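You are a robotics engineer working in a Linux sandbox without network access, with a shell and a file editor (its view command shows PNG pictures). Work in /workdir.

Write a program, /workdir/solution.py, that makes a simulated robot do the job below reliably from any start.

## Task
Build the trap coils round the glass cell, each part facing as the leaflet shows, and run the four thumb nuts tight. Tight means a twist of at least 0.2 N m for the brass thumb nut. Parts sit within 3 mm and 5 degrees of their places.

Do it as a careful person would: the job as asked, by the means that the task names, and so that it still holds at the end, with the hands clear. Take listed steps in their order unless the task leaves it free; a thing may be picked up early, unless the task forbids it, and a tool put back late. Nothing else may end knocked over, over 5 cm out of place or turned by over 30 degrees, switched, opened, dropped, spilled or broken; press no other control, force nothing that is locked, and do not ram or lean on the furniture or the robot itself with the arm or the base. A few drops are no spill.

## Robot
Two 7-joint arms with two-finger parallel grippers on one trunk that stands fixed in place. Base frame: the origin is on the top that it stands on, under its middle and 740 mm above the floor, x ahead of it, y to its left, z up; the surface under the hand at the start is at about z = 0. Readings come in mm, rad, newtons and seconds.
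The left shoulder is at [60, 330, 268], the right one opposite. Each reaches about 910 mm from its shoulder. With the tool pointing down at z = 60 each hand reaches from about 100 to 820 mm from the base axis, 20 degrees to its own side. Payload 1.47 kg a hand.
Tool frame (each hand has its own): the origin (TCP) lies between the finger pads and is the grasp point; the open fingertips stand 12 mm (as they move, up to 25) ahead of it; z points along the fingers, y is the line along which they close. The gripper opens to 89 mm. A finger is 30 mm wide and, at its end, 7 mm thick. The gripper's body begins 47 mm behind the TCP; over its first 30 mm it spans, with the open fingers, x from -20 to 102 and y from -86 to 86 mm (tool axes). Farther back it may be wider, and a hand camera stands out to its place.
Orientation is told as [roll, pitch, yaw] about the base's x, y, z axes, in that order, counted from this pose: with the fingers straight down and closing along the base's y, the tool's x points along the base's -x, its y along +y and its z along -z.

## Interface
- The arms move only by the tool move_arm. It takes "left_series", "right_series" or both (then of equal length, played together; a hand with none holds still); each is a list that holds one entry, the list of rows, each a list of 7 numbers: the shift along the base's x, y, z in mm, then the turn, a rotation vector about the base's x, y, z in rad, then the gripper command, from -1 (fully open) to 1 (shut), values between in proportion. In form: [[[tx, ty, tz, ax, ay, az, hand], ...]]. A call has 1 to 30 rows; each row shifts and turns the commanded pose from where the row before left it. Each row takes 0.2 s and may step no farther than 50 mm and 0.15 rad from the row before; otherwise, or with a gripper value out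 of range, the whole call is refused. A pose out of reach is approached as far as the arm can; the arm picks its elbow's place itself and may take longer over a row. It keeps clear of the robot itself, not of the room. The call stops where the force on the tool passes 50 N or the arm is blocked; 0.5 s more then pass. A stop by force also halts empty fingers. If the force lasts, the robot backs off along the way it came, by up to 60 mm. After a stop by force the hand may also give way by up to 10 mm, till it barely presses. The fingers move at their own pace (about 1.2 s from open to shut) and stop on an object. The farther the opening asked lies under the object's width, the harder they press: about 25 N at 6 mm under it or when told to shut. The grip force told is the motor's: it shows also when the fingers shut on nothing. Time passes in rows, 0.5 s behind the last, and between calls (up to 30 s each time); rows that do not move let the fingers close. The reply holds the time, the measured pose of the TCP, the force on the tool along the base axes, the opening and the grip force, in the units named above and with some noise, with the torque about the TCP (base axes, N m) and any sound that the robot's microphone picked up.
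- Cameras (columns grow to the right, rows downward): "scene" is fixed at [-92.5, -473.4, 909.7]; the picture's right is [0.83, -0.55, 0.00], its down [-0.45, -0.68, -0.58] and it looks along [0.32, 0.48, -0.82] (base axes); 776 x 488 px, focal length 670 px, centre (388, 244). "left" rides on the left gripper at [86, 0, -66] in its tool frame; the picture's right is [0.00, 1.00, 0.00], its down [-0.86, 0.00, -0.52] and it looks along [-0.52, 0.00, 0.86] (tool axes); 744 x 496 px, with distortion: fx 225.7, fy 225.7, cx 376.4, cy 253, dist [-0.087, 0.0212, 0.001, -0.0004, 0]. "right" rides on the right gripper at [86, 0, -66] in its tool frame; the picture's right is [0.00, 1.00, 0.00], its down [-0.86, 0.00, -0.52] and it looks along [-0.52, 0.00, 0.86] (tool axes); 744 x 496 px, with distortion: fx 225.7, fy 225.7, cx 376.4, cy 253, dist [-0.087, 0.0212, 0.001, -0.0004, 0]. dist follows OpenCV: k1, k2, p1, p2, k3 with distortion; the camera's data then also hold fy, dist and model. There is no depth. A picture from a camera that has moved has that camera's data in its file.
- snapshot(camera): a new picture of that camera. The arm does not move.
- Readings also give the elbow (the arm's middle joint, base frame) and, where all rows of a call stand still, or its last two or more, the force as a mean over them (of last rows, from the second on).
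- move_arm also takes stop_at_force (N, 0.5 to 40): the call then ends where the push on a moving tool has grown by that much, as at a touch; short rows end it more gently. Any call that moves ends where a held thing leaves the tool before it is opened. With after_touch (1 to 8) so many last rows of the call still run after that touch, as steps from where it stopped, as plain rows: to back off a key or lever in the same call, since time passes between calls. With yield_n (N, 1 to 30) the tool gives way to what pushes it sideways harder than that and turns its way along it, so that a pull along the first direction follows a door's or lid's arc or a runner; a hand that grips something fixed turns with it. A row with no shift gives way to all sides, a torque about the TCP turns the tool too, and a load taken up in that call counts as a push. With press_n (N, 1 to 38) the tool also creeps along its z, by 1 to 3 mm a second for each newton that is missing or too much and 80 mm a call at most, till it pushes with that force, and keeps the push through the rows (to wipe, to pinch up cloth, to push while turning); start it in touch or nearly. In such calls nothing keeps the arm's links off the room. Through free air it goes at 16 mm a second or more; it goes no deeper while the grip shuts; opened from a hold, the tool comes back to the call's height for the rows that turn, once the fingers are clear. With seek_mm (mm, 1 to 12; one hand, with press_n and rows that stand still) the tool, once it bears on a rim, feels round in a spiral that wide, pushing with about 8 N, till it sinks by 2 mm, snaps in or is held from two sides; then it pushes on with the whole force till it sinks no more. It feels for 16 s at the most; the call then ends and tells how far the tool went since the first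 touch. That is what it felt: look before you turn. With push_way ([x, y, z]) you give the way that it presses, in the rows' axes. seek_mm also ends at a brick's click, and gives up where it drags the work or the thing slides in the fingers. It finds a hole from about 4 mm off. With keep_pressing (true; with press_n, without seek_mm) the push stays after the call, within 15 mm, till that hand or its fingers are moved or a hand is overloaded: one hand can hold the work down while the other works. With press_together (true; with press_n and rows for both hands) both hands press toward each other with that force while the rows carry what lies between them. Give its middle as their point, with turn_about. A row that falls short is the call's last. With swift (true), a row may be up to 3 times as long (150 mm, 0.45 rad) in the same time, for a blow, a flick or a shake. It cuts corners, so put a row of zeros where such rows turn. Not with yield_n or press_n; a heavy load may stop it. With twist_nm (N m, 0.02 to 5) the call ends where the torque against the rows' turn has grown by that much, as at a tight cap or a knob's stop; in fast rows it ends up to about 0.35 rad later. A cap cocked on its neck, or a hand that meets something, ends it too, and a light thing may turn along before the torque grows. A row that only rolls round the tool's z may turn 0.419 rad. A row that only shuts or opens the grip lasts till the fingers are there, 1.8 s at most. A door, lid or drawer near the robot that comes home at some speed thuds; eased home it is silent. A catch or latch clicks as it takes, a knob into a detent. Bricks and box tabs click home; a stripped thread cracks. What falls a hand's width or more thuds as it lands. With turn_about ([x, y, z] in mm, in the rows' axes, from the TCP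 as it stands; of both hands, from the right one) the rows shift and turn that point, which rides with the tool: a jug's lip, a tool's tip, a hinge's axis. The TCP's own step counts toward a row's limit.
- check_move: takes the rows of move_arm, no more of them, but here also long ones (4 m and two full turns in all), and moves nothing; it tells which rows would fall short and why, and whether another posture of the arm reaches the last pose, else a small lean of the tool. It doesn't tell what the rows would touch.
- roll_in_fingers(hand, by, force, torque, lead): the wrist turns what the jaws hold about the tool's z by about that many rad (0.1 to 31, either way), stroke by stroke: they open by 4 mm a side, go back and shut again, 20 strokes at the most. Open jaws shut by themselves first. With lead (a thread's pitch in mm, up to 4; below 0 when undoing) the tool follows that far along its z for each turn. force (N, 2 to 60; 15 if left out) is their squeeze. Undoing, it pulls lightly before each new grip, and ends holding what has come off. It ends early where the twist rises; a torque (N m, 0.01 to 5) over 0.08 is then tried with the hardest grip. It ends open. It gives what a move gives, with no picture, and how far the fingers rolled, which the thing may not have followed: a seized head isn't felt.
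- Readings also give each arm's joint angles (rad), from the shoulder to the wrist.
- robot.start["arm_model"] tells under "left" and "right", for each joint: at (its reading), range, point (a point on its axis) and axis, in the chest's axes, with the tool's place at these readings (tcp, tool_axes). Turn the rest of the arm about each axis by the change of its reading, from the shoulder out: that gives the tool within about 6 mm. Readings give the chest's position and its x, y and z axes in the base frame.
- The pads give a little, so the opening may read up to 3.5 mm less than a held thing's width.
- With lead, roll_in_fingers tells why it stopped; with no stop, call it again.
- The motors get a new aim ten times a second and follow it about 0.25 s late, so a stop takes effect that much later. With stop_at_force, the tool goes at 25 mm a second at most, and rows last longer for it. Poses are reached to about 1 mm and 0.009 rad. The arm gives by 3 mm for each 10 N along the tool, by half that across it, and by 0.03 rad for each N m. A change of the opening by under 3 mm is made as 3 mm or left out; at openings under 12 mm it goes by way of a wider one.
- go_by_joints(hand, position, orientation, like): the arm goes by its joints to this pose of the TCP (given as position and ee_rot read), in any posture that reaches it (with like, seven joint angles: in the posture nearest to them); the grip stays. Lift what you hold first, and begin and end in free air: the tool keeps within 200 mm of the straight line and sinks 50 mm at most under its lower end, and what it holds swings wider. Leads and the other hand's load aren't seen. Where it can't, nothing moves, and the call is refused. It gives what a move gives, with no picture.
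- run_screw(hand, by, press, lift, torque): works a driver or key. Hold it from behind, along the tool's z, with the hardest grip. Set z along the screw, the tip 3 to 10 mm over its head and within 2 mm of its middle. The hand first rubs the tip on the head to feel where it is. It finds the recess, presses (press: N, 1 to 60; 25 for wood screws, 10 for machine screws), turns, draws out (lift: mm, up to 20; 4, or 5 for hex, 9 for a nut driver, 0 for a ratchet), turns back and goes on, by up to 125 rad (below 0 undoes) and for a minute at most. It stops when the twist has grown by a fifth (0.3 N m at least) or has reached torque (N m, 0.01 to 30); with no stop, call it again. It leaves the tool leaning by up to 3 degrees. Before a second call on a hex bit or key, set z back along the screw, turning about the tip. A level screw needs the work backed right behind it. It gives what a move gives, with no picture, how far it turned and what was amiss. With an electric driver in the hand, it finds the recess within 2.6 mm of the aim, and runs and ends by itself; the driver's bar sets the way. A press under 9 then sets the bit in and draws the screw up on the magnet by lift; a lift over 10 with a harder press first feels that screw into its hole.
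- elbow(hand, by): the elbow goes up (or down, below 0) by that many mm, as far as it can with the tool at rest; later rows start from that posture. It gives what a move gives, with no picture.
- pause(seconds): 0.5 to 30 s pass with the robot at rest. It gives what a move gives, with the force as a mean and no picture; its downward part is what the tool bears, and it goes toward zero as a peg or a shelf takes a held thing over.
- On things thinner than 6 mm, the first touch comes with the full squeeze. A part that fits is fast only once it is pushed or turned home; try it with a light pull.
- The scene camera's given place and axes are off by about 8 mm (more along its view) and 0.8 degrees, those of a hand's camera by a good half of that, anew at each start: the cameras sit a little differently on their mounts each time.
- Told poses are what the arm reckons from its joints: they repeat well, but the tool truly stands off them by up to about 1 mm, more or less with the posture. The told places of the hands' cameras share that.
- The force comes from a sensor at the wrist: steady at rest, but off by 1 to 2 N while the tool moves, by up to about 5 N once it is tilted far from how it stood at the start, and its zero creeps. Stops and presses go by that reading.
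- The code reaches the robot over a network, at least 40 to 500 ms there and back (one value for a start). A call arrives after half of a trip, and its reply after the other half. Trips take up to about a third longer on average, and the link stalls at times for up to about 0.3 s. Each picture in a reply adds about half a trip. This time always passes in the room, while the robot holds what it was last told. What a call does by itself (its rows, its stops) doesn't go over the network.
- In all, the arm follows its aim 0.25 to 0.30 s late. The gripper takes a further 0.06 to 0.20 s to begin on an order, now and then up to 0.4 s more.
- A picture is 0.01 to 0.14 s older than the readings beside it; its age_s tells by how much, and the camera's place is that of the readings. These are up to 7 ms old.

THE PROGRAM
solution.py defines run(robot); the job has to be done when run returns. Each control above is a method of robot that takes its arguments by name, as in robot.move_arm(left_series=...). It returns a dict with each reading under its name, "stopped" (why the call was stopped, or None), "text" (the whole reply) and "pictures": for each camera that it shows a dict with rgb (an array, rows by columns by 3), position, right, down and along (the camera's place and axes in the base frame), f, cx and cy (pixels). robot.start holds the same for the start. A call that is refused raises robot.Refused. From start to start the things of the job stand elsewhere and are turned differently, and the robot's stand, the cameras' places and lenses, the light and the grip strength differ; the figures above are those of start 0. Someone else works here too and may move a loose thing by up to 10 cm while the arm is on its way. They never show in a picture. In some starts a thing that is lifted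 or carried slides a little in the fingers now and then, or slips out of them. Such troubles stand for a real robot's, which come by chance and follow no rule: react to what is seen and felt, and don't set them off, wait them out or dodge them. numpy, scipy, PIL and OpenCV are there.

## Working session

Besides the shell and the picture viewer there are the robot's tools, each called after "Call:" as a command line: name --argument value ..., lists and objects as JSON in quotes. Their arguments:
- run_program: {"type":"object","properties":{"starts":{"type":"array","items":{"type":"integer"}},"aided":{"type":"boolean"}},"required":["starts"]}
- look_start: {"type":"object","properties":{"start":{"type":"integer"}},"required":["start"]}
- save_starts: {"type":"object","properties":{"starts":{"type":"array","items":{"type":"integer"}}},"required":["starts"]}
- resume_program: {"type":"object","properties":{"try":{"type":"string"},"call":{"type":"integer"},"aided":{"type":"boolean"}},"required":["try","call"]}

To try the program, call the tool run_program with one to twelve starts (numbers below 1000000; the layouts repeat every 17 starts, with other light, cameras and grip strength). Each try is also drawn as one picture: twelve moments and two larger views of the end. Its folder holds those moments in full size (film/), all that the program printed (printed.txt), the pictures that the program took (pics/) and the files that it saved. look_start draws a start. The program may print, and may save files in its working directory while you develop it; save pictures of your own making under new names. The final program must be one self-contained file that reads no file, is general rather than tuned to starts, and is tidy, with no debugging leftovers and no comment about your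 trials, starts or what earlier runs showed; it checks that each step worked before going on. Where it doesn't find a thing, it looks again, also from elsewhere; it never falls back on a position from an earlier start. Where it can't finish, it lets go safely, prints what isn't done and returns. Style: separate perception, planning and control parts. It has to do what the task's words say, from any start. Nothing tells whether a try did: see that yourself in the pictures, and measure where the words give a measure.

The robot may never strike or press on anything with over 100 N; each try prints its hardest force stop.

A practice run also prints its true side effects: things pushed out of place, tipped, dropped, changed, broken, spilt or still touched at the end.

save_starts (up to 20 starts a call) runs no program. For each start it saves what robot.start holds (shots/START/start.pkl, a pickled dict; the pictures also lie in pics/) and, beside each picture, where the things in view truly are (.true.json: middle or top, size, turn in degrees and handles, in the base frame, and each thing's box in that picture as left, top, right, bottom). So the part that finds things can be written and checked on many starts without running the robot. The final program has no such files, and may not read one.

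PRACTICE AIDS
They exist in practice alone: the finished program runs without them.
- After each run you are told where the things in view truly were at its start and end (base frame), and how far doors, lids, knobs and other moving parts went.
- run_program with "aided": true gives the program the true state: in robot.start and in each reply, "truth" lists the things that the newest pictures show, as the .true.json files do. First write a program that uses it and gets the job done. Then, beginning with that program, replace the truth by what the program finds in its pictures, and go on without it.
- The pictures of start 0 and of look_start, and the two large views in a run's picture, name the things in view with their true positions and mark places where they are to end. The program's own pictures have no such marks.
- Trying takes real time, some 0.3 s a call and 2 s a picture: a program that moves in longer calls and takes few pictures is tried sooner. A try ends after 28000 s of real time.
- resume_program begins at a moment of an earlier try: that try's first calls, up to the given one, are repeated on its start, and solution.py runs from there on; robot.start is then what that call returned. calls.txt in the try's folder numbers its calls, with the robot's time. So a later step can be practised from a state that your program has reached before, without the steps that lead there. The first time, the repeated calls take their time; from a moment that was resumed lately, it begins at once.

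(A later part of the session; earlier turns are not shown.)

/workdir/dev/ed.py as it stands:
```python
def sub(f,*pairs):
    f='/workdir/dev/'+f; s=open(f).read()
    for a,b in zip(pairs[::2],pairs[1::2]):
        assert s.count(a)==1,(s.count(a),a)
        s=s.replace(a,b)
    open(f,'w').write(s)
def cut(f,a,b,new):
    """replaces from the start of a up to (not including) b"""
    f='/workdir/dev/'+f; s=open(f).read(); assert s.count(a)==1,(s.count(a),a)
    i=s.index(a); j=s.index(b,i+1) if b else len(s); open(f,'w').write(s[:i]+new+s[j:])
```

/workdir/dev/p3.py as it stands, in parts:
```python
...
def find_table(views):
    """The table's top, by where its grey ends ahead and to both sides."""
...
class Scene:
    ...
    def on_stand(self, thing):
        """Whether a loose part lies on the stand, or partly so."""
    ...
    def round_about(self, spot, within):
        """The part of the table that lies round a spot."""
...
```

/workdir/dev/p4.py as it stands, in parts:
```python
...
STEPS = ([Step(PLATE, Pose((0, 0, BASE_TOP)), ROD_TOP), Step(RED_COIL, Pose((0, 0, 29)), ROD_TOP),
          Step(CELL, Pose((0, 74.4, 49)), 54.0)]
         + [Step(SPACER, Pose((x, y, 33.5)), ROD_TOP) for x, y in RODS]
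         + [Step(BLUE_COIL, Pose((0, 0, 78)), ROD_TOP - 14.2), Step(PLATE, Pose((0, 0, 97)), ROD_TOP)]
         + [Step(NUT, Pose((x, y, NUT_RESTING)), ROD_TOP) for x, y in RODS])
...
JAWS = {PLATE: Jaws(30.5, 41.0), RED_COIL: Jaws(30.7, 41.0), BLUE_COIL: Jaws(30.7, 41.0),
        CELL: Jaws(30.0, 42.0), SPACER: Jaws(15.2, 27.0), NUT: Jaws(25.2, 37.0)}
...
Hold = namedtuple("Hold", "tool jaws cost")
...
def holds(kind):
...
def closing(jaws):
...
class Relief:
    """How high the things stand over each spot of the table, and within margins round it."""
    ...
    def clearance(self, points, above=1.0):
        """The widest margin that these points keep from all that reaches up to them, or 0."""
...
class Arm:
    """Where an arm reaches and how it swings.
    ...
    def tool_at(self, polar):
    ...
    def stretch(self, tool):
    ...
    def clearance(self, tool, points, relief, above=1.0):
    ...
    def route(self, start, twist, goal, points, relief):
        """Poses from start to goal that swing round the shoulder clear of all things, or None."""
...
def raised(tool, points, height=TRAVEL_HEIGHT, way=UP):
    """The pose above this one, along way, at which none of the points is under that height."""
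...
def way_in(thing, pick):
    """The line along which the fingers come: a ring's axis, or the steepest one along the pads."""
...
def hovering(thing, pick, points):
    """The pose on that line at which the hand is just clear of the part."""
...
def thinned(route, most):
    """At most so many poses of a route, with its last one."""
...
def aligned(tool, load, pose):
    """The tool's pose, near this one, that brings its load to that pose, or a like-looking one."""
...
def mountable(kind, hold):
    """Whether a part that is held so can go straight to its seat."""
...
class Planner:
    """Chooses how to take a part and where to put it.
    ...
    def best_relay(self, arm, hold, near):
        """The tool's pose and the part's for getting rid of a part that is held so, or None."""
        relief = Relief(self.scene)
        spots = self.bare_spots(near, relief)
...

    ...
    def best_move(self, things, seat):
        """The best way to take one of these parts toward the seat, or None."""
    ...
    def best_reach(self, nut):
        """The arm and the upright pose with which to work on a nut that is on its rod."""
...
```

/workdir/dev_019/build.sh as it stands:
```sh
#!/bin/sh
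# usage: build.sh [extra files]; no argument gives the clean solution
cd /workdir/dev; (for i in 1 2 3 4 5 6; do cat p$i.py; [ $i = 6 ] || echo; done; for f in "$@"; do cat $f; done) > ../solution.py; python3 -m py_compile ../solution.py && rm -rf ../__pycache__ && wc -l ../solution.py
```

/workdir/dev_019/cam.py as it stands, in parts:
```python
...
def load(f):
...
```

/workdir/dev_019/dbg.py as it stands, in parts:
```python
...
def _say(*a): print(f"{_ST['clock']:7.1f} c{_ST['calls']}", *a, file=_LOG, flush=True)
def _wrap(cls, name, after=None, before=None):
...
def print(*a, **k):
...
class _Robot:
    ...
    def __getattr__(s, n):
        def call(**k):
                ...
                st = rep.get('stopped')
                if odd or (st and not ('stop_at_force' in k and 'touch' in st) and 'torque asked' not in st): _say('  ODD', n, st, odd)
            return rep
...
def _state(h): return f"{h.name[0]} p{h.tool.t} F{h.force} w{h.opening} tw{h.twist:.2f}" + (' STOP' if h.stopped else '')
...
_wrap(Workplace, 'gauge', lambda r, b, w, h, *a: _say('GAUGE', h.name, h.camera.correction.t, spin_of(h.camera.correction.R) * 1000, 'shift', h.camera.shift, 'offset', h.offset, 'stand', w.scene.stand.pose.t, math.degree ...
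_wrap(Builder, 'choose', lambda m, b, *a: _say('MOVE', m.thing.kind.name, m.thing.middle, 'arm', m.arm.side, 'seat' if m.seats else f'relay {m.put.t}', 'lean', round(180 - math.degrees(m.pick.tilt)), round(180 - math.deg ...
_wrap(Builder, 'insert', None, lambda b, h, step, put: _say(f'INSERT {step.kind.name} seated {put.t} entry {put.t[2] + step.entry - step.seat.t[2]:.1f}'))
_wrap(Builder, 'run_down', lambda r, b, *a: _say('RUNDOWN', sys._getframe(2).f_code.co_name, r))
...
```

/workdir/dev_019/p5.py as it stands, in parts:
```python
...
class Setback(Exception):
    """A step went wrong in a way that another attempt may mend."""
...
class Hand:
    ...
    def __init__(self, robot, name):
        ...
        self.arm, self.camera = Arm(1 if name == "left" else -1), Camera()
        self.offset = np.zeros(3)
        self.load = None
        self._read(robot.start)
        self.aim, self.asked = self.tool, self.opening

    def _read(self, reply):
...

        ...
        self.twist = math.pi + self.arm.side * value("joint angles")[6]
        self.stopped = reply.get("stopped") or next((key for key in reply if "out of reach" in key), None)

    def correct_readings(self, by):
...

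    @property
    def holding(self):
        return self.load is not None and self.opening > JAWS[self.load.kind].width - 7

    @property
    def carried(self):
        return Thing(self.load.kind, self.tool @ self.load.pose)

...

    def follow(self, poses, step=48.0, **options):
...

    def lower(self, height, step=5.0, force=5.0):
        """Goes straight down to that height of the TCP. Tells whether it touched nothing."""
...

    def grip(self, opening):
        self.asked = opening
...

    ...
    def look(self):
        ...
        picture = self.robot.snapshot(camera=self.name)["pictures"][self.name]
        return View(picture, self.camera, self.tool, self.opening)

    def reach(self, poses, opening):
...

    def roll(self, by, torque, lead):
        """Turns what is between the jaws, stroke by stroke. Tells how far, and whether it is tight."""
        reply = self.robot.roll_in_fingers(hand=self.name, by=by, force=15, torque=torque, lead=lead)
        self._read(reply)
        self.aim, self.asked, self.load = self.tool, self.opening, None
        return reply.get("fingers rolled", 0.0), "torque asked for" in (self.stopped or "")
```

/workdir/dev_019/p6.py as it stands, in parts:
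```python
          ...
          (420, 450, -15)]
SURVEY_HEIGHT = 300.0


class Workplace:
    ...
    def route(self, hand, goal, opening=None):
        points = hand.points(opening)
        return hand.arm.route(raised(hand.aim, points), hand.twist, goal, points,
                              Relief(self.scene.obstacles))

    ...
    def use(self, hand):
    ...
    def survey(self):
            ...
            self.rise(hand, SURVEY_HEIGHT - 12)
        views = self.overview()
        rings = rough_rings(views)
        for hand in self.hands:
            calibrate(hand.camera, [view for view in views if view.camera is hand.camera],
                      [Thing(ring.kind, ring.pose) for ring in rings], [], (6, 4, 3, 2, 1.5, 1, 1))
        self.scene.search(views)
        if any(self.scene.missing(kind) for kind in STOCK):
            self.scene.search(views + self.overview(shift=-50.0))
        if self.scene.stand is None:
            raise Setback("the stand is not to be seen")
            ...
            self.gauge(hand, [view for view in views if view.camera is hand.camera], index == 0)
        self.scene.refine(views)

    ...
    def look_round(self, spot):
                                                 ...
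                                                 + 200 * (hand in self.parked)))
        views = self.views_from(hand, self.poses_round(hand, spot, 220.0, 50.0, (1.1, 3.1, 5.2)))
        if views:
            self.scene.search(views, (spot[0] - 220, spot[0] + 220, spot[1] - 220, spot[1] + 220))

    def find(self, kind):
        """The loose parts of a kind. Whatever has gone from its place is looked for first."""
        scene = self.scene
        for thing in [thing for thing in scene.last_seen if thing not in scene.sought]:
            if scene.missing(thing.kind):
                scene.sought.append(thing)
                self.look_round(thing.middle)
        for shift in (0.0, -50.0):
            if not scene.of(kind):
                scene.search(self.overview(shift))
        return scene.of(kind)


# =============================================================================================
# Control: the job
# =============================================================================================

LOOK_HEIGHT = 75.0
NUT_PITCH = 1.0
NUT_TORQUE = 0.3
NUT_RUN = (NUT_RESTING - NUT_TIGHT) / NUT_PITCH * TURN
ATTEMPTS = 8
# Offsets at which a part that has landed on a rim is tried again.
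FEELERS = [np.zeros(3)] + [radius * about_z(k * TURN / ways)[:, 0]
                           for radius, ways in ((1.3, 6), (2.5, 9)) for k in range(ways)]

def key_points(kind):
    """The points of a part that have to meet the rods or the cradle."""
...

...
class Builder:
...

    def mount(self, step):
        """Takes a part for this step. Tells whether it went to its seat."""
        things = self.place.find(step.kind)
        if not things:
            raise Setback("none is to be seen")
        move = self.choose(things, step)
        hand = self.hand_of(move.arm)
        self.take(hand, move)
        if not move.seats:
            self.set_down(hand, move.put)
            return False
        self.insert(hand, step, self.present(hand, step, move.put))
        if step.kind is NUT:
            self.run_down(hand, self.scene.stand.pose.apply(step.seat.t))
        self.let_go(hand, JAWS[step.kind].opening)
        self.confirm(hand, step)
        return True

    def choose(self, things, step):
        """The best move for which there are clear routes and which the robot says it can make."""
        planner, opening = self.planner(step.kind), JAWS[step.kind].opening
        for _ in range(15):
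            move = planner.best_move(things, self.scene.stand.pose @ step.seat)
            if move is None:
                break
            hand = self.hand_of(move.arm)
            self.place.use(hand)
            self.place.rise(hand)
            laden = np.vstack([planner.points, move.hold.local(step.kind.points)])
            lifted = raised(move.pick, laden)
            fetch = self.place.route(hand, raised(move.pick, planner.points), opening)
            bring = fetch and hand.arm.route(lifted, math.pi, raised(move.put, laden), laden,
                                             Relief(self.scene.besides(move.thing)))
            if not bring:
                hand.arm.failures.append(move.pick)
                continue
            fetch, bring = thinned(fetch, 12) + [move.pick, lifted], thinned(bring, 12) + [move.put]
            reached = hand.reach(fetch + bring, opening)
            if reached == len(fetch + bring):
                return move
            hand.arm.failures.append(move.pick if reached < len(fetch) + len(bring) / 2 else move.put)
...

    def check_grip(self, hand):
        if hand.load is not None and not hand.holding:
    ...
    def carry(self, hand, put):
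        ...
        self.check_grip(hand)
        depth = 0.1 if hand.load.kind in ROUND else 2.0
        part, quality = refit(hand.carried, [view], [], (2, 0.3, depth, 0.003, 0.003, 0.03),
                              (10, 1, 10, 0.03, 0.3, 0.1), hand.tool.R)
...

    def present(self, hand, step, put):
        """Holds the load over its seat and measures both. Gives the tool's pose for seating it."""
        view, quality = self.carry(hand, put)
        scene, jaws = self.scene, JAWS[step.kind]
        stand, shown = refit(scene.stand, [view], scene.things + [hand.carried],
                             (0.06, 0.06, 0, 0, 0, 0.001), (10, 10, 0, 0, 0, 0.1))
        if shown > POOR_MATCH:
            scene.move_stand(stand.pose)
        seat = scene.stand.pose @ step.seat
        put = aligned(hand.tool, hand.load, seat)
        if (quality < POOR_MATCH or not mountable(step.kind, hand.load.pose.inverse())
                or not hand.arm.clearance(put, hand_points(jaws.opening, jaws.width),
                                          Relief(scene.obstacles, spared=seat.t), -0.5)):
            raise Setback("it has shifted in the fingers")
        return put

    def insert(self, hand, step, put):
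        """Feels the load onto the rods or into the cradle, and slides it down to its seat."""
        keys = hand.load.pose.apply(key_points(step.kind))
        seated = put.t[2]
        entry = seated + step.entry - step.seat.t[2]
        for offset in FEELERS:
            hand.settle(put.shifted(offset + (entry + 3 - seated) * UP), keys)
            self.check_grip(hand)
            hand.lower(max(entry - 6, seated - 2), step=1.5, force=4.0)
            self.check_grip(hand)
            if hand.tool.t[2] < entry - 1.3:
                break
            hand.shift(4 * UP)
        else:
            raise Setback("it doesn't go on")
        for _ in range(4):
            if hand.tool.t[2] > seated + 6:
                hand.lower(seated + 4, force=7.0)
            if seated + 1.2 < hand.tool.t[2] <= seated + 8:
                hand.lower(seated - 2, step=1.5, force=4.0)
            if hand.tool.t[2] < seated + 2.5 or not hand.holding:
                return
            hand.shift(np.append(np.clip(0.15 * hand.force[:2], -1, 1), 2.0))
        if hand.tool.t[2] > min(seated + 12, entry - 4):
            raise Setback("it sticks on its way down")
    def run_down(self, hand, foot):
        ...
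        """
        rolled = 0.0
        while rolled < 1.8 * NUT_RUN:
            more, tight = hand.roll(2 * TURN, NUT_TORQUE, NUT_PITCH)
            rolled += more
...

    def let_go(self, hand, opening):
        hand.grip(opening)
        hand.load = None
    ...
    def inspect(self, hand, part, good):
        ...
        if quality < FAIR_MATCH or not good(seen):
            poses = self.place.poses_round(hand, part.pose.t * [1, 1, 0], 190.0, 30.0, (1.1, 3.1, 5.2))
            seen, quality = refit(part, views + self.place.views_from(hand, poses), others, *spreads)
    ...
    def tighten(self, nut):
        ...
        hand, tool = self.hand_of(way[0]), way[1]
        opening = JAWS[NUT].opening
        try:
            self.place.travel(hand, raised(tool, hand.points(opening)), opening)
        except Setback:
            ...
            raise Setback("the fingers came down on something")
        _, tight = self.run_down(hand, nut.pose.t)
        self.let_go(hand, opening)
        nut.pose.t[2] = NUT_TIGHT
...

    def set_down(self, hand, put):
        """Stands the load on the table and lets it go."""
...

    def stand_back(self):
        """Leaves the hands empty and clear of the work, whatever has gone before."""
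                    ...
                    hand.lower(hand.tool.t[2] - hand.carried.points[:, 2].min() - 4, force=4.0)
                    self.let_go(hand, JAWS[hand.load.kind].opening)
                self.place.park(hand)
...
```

```bash
cd /workdir; cat > /tmp/a.py <<'E'
exec(open('/workdir/dev/ed.py').read())
sub('p5.py','''        self.offset = np.zeros(3)
        self.load = None
''','''        self.offset, self.eye = np.zeros(3), None
        self.load, self.jaws = None, None
''','''        self.stopped = reply.get("stopped") or next((key for key in reply if "out of reach" in key), None)
''','''        self.fell_short = any("out of reach" in key for key in reply)
        self.stopped = reply.get("stopped") or ("out of reach" if self.fell_short else "")
''','JAWS[self.load.kind].width - 7','self.jaws.width - 7',
'''        return View(picture, self.camera, self.tool, self.opening)
''','''        view = View(picture, self.camera, self.tool, self.opening)
        self.eye = self.tool.local(view.pose.t)
        return view
''','def roll(self, by, torque, lead):','def roll(self, by, force, torque, lead):','force=15, torque','force=force, torque',
'in (self.stopped or "")','in self.stopped')
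cut('p5.py','    def lower(','    def grip(','''    def lower(self, height, step=5.0, force=5.0, way=UP):
        """Goes straight to that height of the TCP along way. Tells whether it touched nothing."""
        line = self.aim
        free = self.shift((height - line.t @ way) * way, step=step, stop_at_force=force)
        on_line = line.shifted((self.tool.t - line.t) @ way * way)
        if self.stopped and np.linalg.norm(on_line.t - self.tool.t) < 2:
            self.aim = on_line
        return free

    def bear_down(self, lowest):
        """Goes down till a light push gets it no farther, and gives the TCP's height under that push."""
        while not self.lower(lowest, step=1.5, force=4.0):
            touched = self.tool.t[2]
            self.shift(-2 * UP)
            height = self.tool.t[2]
            if height > touched - 1.5 or height < lowest:
                self.shift((height - self.aim.t[2]) * UP)
                return height
        return self.tool.t[2]

''')
s=open('/workdir/dev/p6.py').read()
s=s.replace('Relief(self.scene.obstacles)','Relief(self.scene)'); open('/workdir/dev/p6.py','w').write(s)
sub('p6.py','''        views = self.overview()
        rings = rough_rings(views)
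''','''        scene, views = self.scene, self.overview()
        scene.table = find_table(views)
        rings = rough_rings(views, scene.table)
''','''        self.scene.search(views)
        if any(self.scene.missing(kind) for kind in STOCK):
            self.scene.search(views + self.overview(shift=-50.0))
        if self.scene.stand is None:''','''        scene.search(views, scene.table)
        if any(scene.missing(kind) for kind in STOCK):
            scene.search(views + self.overview(shift=-50.0), scene.table)
        if scene.stand is None:''','        self.scene.refine(views)','        scene.refine(views)',
'''        return hand.arm.route(raised(hand.aim, points), hand.twist, goal, points,
                              Relief(self.scene))''','''        return hand.arm.route(raised(hand.aim, points), hand.twist, goal, points, Relief(self.scene))''')
cut('p6.py','        if views:\n            self.scene.search','\n\n# ====','''        if views:
            self.scene.search(views, self.scene.round_about(spot, 220))

    def look_all_over(self, shift):
        self.scene.search(self.overview(shift), self.scene.table)

    def seek(self, kind, spot):
        """Looks round a spot, then round the stand, then all over, till one more such part is found."""
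        for hand in self.hands:
            self.rise(hand, SEARCH_HEIGHT - 30)
        missing = self.scene.missing(kind)
        for look, where in ((self.look_round, spot), (self.look_round, self.scene.stand.pose.t),
                            (self.look_all_over, 0.0), (self.look_all_over, -50.0)):
            if 0 < self.scene.missing(kind) == missing and where is not None:
                look(where)

    def find(self, kind):
        """The loose parts of a kind. Whatever has gone from its place is looked for first."""
        scene = self.scene
        lost = [thing for thing in scene.last_seen if thing not in scene.sought]
        scene.sought += lost
        for thing in lost:
            self.seek(thing.kind, thing.middle)
        if not scene.of(kind) and not any(thing.kind is kind for thing in lost):
            self.seek(kind, None)
        return scene.of(kind)
''')
sub('p6.py','SURVEY_HEIGHT = 300.0\n','SURVEY_HEIGHT, SEARCH_HEIGHT = 300.0, 220.0\n','self.poses_round(hand, spot, 220.0, 50.0, (1.1, 3.1, 5.2))','self.poses_round(hand, spot, SEARCH_HEIGHT, 50.0, THREE_SIDES)',
 '190.0, 30.0, (1.1, 3.1, 5.2))','190.0, 30.0, THREE_SIDES)','SURVEY_HEIGHT, SEARCH_HEIGHT = 300.0, 220.0\n','SURVEY_HEIGHT, SEARCH_HEIGHT = 300.0, 220.0\nTHREE_SIDES = (1.1, 3.1, 5.2)\n')
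cut('p6.py','ATTEMPTS = 8','def key_points','''RUNNING_GRIP, TIGHTENING_GRIP = 15.0, 30.0
ATTEMPTS = 14

# How far a part has to sink to be past the rim, and how far a light push sinks it on the rim.
PAST_RIM = {NUT: 1.5, CELL: 1.8, SPACER: 4.5, **{kind: 4.5 for kind in RINGS}}
RIM_GIVE = 0.8

# Rounds of offsets at which a part is tried. Those on the rods reach farthest along the camera's
# line of sight. Those on the cradle lie toward its low front wall, from where the cell is drawn back.
LATTICE = sorted(((1.4 * (i + j % 2 / 2), 1.2 * j, 0.0) for i in range(-5, 6) for j in range(-3, 4)),
                 key=lambda spot: math.hypot(spot[0] / 1.6, spot[1]))
ROD_FEELERS = [LATTICE[:9], LATTICE[:19], LATTICE[:3] + LATTICE[19:37]]
CRADLE_FEELERS = [[(0.6 * k, ahead, 0.0) for k in sorted(range(-most, most + 1), key=abs)]
                  for ahead, most in ((-3.0, 2), (-4.5, 3), (-4.5, 5))]


''')
cut('p6.py','    def mount(self, step):','    def check_grip(','''    def mount(self, step):
        """Takes a part for this step. Tells whether it went to its seat."""
        scene, things = self.scene, self.place.find(step.kind)
        if not things:
            raise Setback("none is to be seen")
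        for thing in things:
            if step.kind is not CELL and sits(thing, scene.stand.pose @ step.seat):
                scene.loose.remove(thing)
                scene.mounted.append(thing)
                return True
        move = self.choose(things, step)
        hand = self.hand_of(move.arm)
        self.take(hand, move)
        if move.rest is not None:
            self.set_down(hand, move.put, move.rest)
            return False
        self.insert(hand, step, move.put)
        if step.kind is NUT:
            self.run_down(hand, scene.stand.pose.apply(step.seat.t), RUNNING_GRIP)
        self.let_go(hand)
        self.confirm(hand, step)
        return True

    def choose(self, things, step):
        """The best move for which there are clear routes and which the robot says it can make.

        Parts that have fallen on the stand come first.
        """
        planner, seat = self.planner(step.kind), self.scene.stand.pose @ step.seat
        fallen = [thing for thing in things if self.scene.on_stand(thing)]
        for _ in range(15):
            move = planner.best_move(fallen, seat) or planner.best_move(things, seat)
            if move is None:
                break
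            hand, jaws = self.hand_of(move.arm), move.hold.jaws
            self.place.use(hand)
            self.place.rise(hand)
            laden = np.vstack([closing(jaws), move.hold.tool.local(step.kind.points)])
            lifted = raised(move.pick, laden)
            fetch = self.place.route(hand, raised(move.pick, closing(jaws)), jaws.opening)
            bring = fetch and hand.arm.route(lifted, math.pi, raised(move.put, laden), laden,
                                             Relief(self.scene, without=move.thing))
            if not bring:
                hand.arm.failures.append(move.pick)
                continue
            fetch, bring = thinned(fetch, 12) + [move.pick, lifted], thinned(bring, 12) + [move.put]
            reached = hand.reach(fetch + bring, jaws.opening)
            if reached == len(fetch + bring):
                return move
            hand.arm.failures.append(move.pick if reached < len(fetch) + len(bring) / 2 else move.put)
        raise Setback("there is no way to take it")

    def take(self, hand, move):
        """Looks at the part once more from close by, and takes it."""
        thing, hand.jaws = move.thing, move.hold.jaws
        try:
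            pick = self.approach(hand, move)
            self.close_on(hand, thing, pick)
            self.scene.loose.remove(thing)
            held = hand.tool.inverse() @ thing.pose
            held.t[1] = move.hold.tool.inverse().t[1]
            hand.load = Thing(thing.kind, held)
            if self.scene.on_stand(thing):
                self.ease_off(hand, thing, pick)
        except Setback:
            if thing in self.scene.loose or self.scene.losses(thing):
                hand.arm.failures.append(move.pick)
            raise
        self.place.rise(hand)
        self.check_grip(hand)

    def approach(self, hand, move):
        """Goes over the part and looks. Gives the tool's pose for taking it."""
        thing, points = move.thing, closing(hand.jaws)
        thing.pose = move.pick @ move.hold.tool.inverse()
        hover = hovering(thing, move.pick, points)
        over = raised(hover, points, max(LOOK_HEIGHT, thing.top + 15))
        self.place.travel(hand, raised(over, points), hand.jaws.opening)
        if not hand.lower(over.t[2]):
            self.give_up(hand, thing, "something is in the hand's way")
        self.scene.review(hand.look(), thing)
        if any(lost not in self.scene.sought for lost in self.scene.last_seen):
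            raise Setback("things are no longer where they were")
        pick = thing.pose @ move.hold.tool
        if not hand.arm.clearance(pick, points, Relief(self.scene, without=thing)):
            raise Setback("there is no room for the fingers")
        return pick

    def give_up(self, hand, thing, reason):
        """Ends an attempt to take a part. Unless the arm fell short, the part is looked for anew."""
        if hand.fell_short:
            raise Setback("it is out of reach")
        self.scene.lose(thing)
        raise Setback(reason)

    def close_on(self, hand, thing, pick):
        way, hover = way_in(thing, pick), hovering(thing, pick, closing(hand.jaws))
        hand.settle(hover, [(x, 0, fingertip(hand.jaws.width)) for x in (-15, 15)], 0.4)
        if hand.lower(pick.t @ way + 3, way=way):
            hand.lower(pick.t @ way, step=1.5, way=way)
        try:
            if (hand.tool.t - pick.t) @ way > 2:
                self.give_up(hand, thing, "the fingers came down on something")
            hand.grip(0.0)
            if abs(hand.opening - hand.jaws.width) > 5:
                hand.grip(hand.jaws.opening)
                self.give_up(hand, thing, "the fingers didn't close on it")
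        except Setback:
            hand.lower(max(hover.t @ way, hand.tool.t @ way), force=10.0, way=way)
            raise

    def ease_off(self, hand, thing, pick):
        """Lifts a part off the stand gently, and leaves it there if it is caught."""
        if not hand.lower(raised(hand.aim, hand.points()).t[2], force=12.0) and hand.holding:
            hand.lower(pick.t[2])
            self.let_go(hand)
            self.scene.last_seen.append(thing)
            raise Setback("it is caught on the stand")

''')
cut('p6.py','        depth = 0.1 if hand.load.kind in ROUND','        part, quality = refit','        depth = 2.0 if hand.load.kind in RINGS else 0.05\n')
cut('p6.py','    def present(self','        rolled = 0.0\n','''    def present(self, hand, step, put):
        """Holds the load over its seat and measures both. Gives the tool's pose for seating it."""
        scene, (view, quality) = self.scene, self.carry(hand, put)
        stand, shown = refit(scene.stand, [view], scene.things + [hand.carried],
                             (0.06, 0.06, 0, 0, 0, 0.001), (10, 10, 0, 0, 0, 0.1))
        if shown > POOR_MATCH:
            scene.move_stand(stand.pose)
        seat = scene.stand.pose @ step.seat
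        put, hold = aligned(hand.tool, hand.load, seat), hand.hold
        if (quality < POOR_MATCH or not mountable(step.kind, hold)
                or not hand.arm.clearance(put, closing(hold.jaws), Relief(scene, spared=seat.t), -0.5)):
            raise Setback("it has shifted in the fingers")
        return put

    def insert(self, hand, step, put):
        """Feels the load onto the rods or into the cradle, and measures it anew after each round."""
        depth = step.entry - step.seat.t[2]
        for offsets in CRADLE_FEELERS if step.kind is CELL else ROD_FEELERS:
            put = self.present(hand, step, put)
            entry = put.shifted(depth * UP)
            if step.kind not in RINGS:
                entry = self.sound(hand, entry)
            if entry is not None and self.feel(hand, entry, offsets):
                if (self.nestle if step.kind is CELL else self.slide)(hand, entry.t[2] - depth):
                    return
        raise Setback("it doesn't go on")

    def try_at(self, hand, entry):
        """Lowers the load from just over this pose. Tells how far under it the load comes to bear."""
        keys = hand.load.pose.apply(key_points(hand.load.kind))
        hand.settle(entry.shifted(3 * UP), keys)
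        self.check_grip(hand)
        sunk = entry.t[2] - hand.bear_down(entry.t[2] - 7)
        self.check_grip(hand)
        return sunk

    def sound(self, hand, entry):
        """Touches the rim beside the hole. Gives the pose at which the load truly meets the hole.

        A picture leaves open how far along the line of sight the load is; its height settles that.
        """
        sunk = self.try_at(hand, entry.shifted(5 * entry.R[:, 1]))
        hand.shift((max(sunk, 0) + 3) * UP)
        sight = entry.R @ unit(hand.load.middle - hand.eye)
        along = (sunk - RIM_GIVE) * sight[2] / (sight[2] ** 2 + 0.1)
        return entry.shifted([-along * sight[0], -along * sight[1], -sunk]) if sunk < 6 else None

    def feel(self, hand, entry, offsets):
        """Tries the load at one offset after the other. Tells whether it sank past the rim."""
        kind, opening = hand.load.kind, hand.opening
        axes = self.scene.stand.pose.R if kind is CELL else about_z(entry.yaw)
        for offset in offsets:
            sunk = self.try_at(hand, entry.shifted(axes @ offset))
            if sunk > PAST_RIM[kind]:
                return True
            hand.shift((max(sunk, 0) + 3) * UP)
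            if sunk < -2.5 or abs(hand.opening - opening) > 1:
                break
        return False

    def slide(self, hand, seated):
        """Slides the load down the rods to that height of the TCP. Tells whether it got near enough."""
        for _ in range(4):
            if hand.tool.t[2] > seated + 6:
                hand.lower(seated + 4, force=7.0)
            if seated + 1.2 < hand.tool.t[2] <= seated + 8:
                hand.lower(seated - 2, step=1.5, force=4.0)
            if hand.tool.t[2] < seated + 2.5 or not hand.holding:
                return True
            hand.shift(np.append(np.clip(0.15 * hand.force[:2], -1, 1), 2.0))
        return hand.tool.t[2] < seated + 10

    def nestle(self, hand, seated):
        """Draws the cell back against its cradle's wall. Tells whether it then sinks to the floor."""
        back = self.scene.stand.pose.R[:, 1]
        for way in (8.0, 0.6, 0.6, 0.6):
            if hand.tool.t[2] > seated + 1.4:
                hand.shift(0.8 * UP)
                hand.shift(way * back, step=0.6, stop_at_force=4.0)
                hand.bear_down(seated - 2)
                self.check_grip(hand)
        return hand.tool.t[2] <= seated + 1.4

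    def run_down(self, hand, foot, grip):
        """Screws down the nut between the jaws, whose underside is at foot.

        Tells how far it was turned and whether it got tight.
        """
''')
sub('p6.py','hand.roll(2 * TURN, NUT_TORQUE','hand.roll(2 * TURN, grip, NUT_TORQUE','''    def let_go(self, hand, opening):
        hand.grip(opening)''','''    def let_go(self, hand):
        hand.grip(hand.jaws.opening)''','''        opening = JAWS[NUT].opening
        try:
            self.place.travel(hand, raised(tool, hand.points(opening)), opening)''','''        hand.jaws = JAWS[NUT]
        try:
            self.place.travel(hand, raised(tool, closing(hand.jaws)), hand.jaws.opening)''','''self.run_down(hand, nut.pose.t)
        self.let_go(hand, opening)''','''self.run_down(hand, nut.pose.t, TIGHTENING_GRIP)
        self.let_go(hand)''','self.let_go(hand, JAWS[hand.load.kind].opening)','self.let_go(hand)')
cut('p6.py','    def set_down(','    def stand_back(','''    def set_down(self, hand, put, rest):
        """Lays the load on the table in that pose and lets it go."""
        self.carry(hand, put)
        put = raised(aligned(hand.tool, hand.load, rest), hand.points(), 0.0)
        hand.follow([raised(put, hand.points())])
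        if hand.lower(put.t[2] + 8):
            hand.lower(put.t[2] - 4, step=1.5, force=3.0)
        self.check_grip(hand)
        off = hand.carried.pose.t - rest.t
        self.scene.loose.append(Thing(hand.load.kind, rest.shifted(off * [1, 1, 0])))
        self.let_go(hand)

    def free_hands(self):
        """Puts down on a bare spot whatever a hand still holds."""
        for hand in self.hands:
            self.check_grip(hand)
            if hand.load is not None:
                self.place.rise(hand)
                way = self.planner(hand.load.kind).best_relay(hand.arm, hand.hold, hand.tool.t)
                if way is None:
                    raise Setback("there is no place to put it down")
                hand.arm.failures.append(way[0])
                self.set_down(hand, *way)

''')
sub('p5.py','''    @property
    def carried(self):''','''    @property
    def hold(self):
        return Hold(self.load.pose.inverse(), self.jaws, 0.0)

    @property
    def carried(self):''')
sub('p4.py','Pose((0, 74.4, 49))','Pose((0, 74.4, 48.2))')
# debug hooks
sub('dbg.py',"if odd or (st and not ('stop_at_force' in k and 'touch' in st) and 'torque asked' not in st): _say('  ODD', n, st, odd)",
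"odd = {x: v for x, v in odd.items() if 'stops so far' not in x}\n                if odd or (st and not ('stop_at_force' in k and ('touch' in st or 'as much as was asked' in st)) and 'torque asked' not in st): _say('  ODD', n, st, odd)",
"'seat' if m.seats else f'relay {m.put.t}', 'lean'","'seat' if m.rest is None else f'relay {m.rest.t} t{math.degrees(m.rest.tilt):.0f}', f'from t{math.degrees(m.thing.pose.tilt):.0f} w{m.hold.jaws.width} roll{m.pick.R[2, 1]:.2f}', 'lean'",
"""_wrap(Builder, 'insert', None, lambda b, h, step, put: _say(f'INSERT {step.kind.name} seated {put.t} entry {put.t[2] + step.entry - step.seat.t[2]:.1f}'))""",
"""_wrap(Builder, 'present', lambda put, b, s, h, step, p: _say(f'INSERT {step.kind.name} seated {put.t} entry {put.t[2] + step.entry - step.seat.t[2]:.1f}'))
_wrap(Builder, 'try_at', lambda r, b, s, h, entry: _say(f'  TRY {sys._getframe(2).f_code.co_name} {entry.t} sunk {r:.2f}'))
_wrap(Builder, 'slide', lambda r, b, s, h, z: _say(f'  SLIDE {r} {h.tool.t[2] - z:.2f}'))
_wrap(Builder, 'nestle', lambda r, b, s, h, z: _say(f'  NESTLE {r} {h.tool.t[2] - z:.2f} moved {((h.tool.t - b) @ s.scene.stand.pose.R)}'), lambda s, h, z: h.tool.t)
_wrap(Hand, 'bear_down', lambda r, b, h, z: _say(f'  bear {r:.2f}', _state(h)))""")
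E
python3 /tmp/a.py && sh dev/build.sh dbg.py && python3 -m pyflakes solution.py 2>/dev/null | head; cat > dev/t7.py <<'E'
import sys,time,pickle,resource
exec(''.join(open(f'/workdir/dev/p{i}.py').read() for i in (1,2,3,4)))
np.set_printoptions(precision=0,suppress=True,linewidth=170)
K={k.name:k for k in (*STOCK,ROBOT_BODY)}
def scene(n):
    s=Scene(); s.loose=[Thing(K[a],Pose(t,R)) for a,t,R in pickle.load(open(f'/tmp/scene{n}.pkl','rb')) if a!='robot']; s.table=Region(*pickle.load(open(f'/tmp/table{n}.pkl','rb'))); return s
def do_step(s,step,arms,cur,out,things=None,verbose=False):
        seat=s.stand.pose@step.seat
        for att in range(25):
            t0=time.time(); P=Planner(arms,s,step.kind); m=P.best_move(things or s.of(step.kind),seat); dt=time.time()-t0
            if m is None: out.append(f'NONE {step.kind.name} {[(t.middle,round(t.pose.tilt,2)) for t in things or s.of(step.kind)]} {dt:.0f}s'); s.loose.remove((things or s.of(step.kind))[0]); s.mounted.append(Thing(step.kind,seat)); return False
            rel=Relief(s,m.thing); hold=m.hold.tool.inverse(); seated=m.rest is None; end=Thing(step.kind,m.rest); hp=closing(m.hold.jaws)
            a=m.arm; pts=np.vstack([hp,hold.apply(step.kind.points)])
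            r1=a.route(cur[a],3.14,raised(m.pick,hp),hp,Relief(s)); r2=a.route(raised(m.pick,pts),3.14,raised(m.put,pts),pts,rel); cur[a]=raised(m.put,pts)
            c=[a.clearance(m.pick,hp,rel),a.clearance(m.put,hp,Relief(s,spared=seat.t) if seated else rel)]; l=[round(180-math.degrees(p.tilt)) for p in (m.pick,m.put)]
            if verbose or not seated or min(c)<4 or max(l)>15 or not r1 or not r2: out.append(f"{step.kind.name} {m.thing.middle} t{math.degrees(m.thing.pose.tilt):.0f} {'L' if a.side>0 else 'R'} w{m.hold.jaws.width} clear{c} lean{l} roll{m.pick.R[2,1]:.2f} D{a.stretch(m.pick):.0f} {'' if seated else 'RELAY '+str(end.middle)+' t%d'%math.degrees(end.pose.tilt)} {'' if r1 and r2 else 'NOROUTE'+str((bool(r1),bool(r2)))} {dt:.0f}s")
            if not r1 or not r2: a.failures.append(m.pick); continue
            s.loose.remove(m.thing)
            if seated: s.mounted.append(Thing(step.kind,seat)); return True
            s.loose.append(end)
            if things: things=[end]
        out.append('LOOP '+step.kind.name); return False
def fresh():
    arms=[Arm(1),Arm(-1)]; return arms,{a:a.tool_at([340,.65*a.side,300,0,0,3.14]) for a in arms}
def play(s):
    arms,cur=fresh(); out=[]
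    for step in STEPS: do_step(s,step,arms,cur,out)
    for nut in s.mounted[-4:]:
        nut.pose.t[2]=NUT_TIGHT
        if Planner(arms,s,NUT).best_reach(nut) is None: out.append('NO REACH')
    return out
if __name__=='__main__':
  t0=time.time(); print({k.name:len(holds(k)) for k in PARTS},time.time()-t0)
  for n in [int(a) for a in sys.argv[1:]]:
    t0=time.time(); out=play(scene(n))
    print(n,f'{time.time()-t0:.0f}s'); [print('    ',o) for o in out]
E
cd dev; (OMP_NUM_THREADS=1 python3 t7.py 0 1 2 3 4 5 6 7 > /tmp/a.txt 2>&1 & OMP_NUM_THREADS=1 python3 t7.py 8 9 10 11 12 13 14 16 > /tmp/b.txt 2>&1; wait); cat /tmp/a.txt /tmp/b.txt
```

```text
2231 ../solution.py
{'copper plate': 150, 'red coil': 90, 'blue coil': 90, 'glass cell': 749, 'spacer': 273, 'thumb nut': 525} 1.4546668529510498
0 6s
     spacer [ 399. -336.    8.] t90 R w15.2 clear[8, 16] lean[60, 30] roll0.00 D360 RELAY [ 405. -375.   29.] t0  2s
     thumb nut [ 235. -306.   11.] t43 R w25.2 clear[8, 16] lean[43, 0] roll0.00 D146 RELAY [ 240. -105.    7.] t0  0s
1 5s
     thumb nut [  90. -225.    8.] t0 R w25.2 clear[8, 16] lean[15, 15] roll0.00 D106 RELAY [150. -75.   8.] t0  1s
2 5s
     spacer [ 273. -424.    7.] t89 R w15.2 clear[16, 16] lean[61, 30] roll-0.00 D338 RELAY [ 420. -390.   29.] t0  1s
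3 6s
     thumb nut [ 164. -299.    8.] t0 R w25.2 clear[8, 16] lean[15, 15] roll0.00 D108 RELAY [ 330. -375.    8.] t0  2s
4 5s
     thumb nut [ 128. -226.    8.] t0 R w25.2 clear[16, 16] lean[15, 15] roll0.00 D121 RELAY [ 210. -105.    8.] t0  1s
5 7s
     thumb nut [ 135. -431.    8.] t0 R w25.2 clear[16, 16] lean[15, 15] roll0.00 D122 RELAY [ 330. -300.    8.] t0  1s
     thumb nut [ 397. -381.    8.] t0 R w25.2 clear[4, 16] lean[0, 0] roll0.00 D264 RELAY [ 390. -300.    8.] t0  1s
6 10s
     thumb nut [ 196. -290.    8.] t0 R w25.2 clear[16, 16] lean[15, 15] roll0.00 D139 RELAY [ 210. -105.    8.] t0  2s
     thumb nut [ 454. -244.   11.] t43 R w25.2 clear[8, 16] lean[28, 15] roll0.00 D462 RELAY [ 435. -105.    8.] t0  1s
7 9s
{'copper plate': 150, 'red coil': 90, 'blue coil': 90, 'glass cell': 749, 'spacer': 273, 'thumb nut': 525} 0.9188113212585449
8 6s
     thumb nut [ 171. -221.    8.] t0 R w25.2 clear[16, 16] lean[15, 15] roll0.00 D145 RELAY [150. -75.   8.] t0  1s
     thumb nut [  91. -232.    8.] t0 R w25.2 clear[16, 16] lean[30, 30] roll0.00 D168 RELAY [150. -75.   7.] t0  2s
9 6s
     spacer [ 156. -313.   29.] t0 R w15.2 clear[16, 8] lean[30, 30] roll0.00 D170   1s
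10 6s
     spacer [ 133. -405.   29.] t0 R w15.2 clear[16, 8] lean[30, 30] roll0.00 D177   1s
11 4s
     glass cell [219. 315.  22.] t0 L w30.0 clear[16, 16] lean[30, 30] roll0.00 D123   0s
12 7s
     thumb nut [ 293. -160.   11.] t43 L w25.2 clear[8, 16] lean[43, 0] roll0.00 D334 RELAY [300. -75.   8.] t0  1s
13 10s
     spacer [ 485. -294.    8.] t90 R w15.2 clear[16, 16] lean[30, 60] roll0.00 D500 RELAY [ 270. -150.   29.] t0  2s
     thumb nut [87. -9.  8.] t0 L w25.2 clear[16, 16] lean[15, 15] roll0.00 D293 RELAY [150. -15.   8.] t0  1s
14 5s
     thumb nut [ 125. -435.    8.] t0 R w25.2 clear[16, 16] lean[15, 15] roll0.00 D121 RELAY [ 330. -300.    8.] t0  0s
16 10s
     spacer [ -10. -237.   29.] t0 R w15.2 clear[16, 8] lean[15, 15] roll0.00 D123  NOROUTE(False, False) 1s
     spacer [ -10. -237.   29.] t0 R w15.2 clear[8, 8] lean[15, 15] roll0.00 D120  NOROUTE(False, False) 2s
     thumb nut [ 359. -329.    8.] t0 R w25.2 clear[2, 16] lean[0, 0] roll0.00 D223   0s
     thumb nut [   5. -189.    8.] t0 R w25.2 clear[16, 16] lean[15, 15] roll0.00 D148 RELAY [ 240. -120.    8.] t0  1s
```

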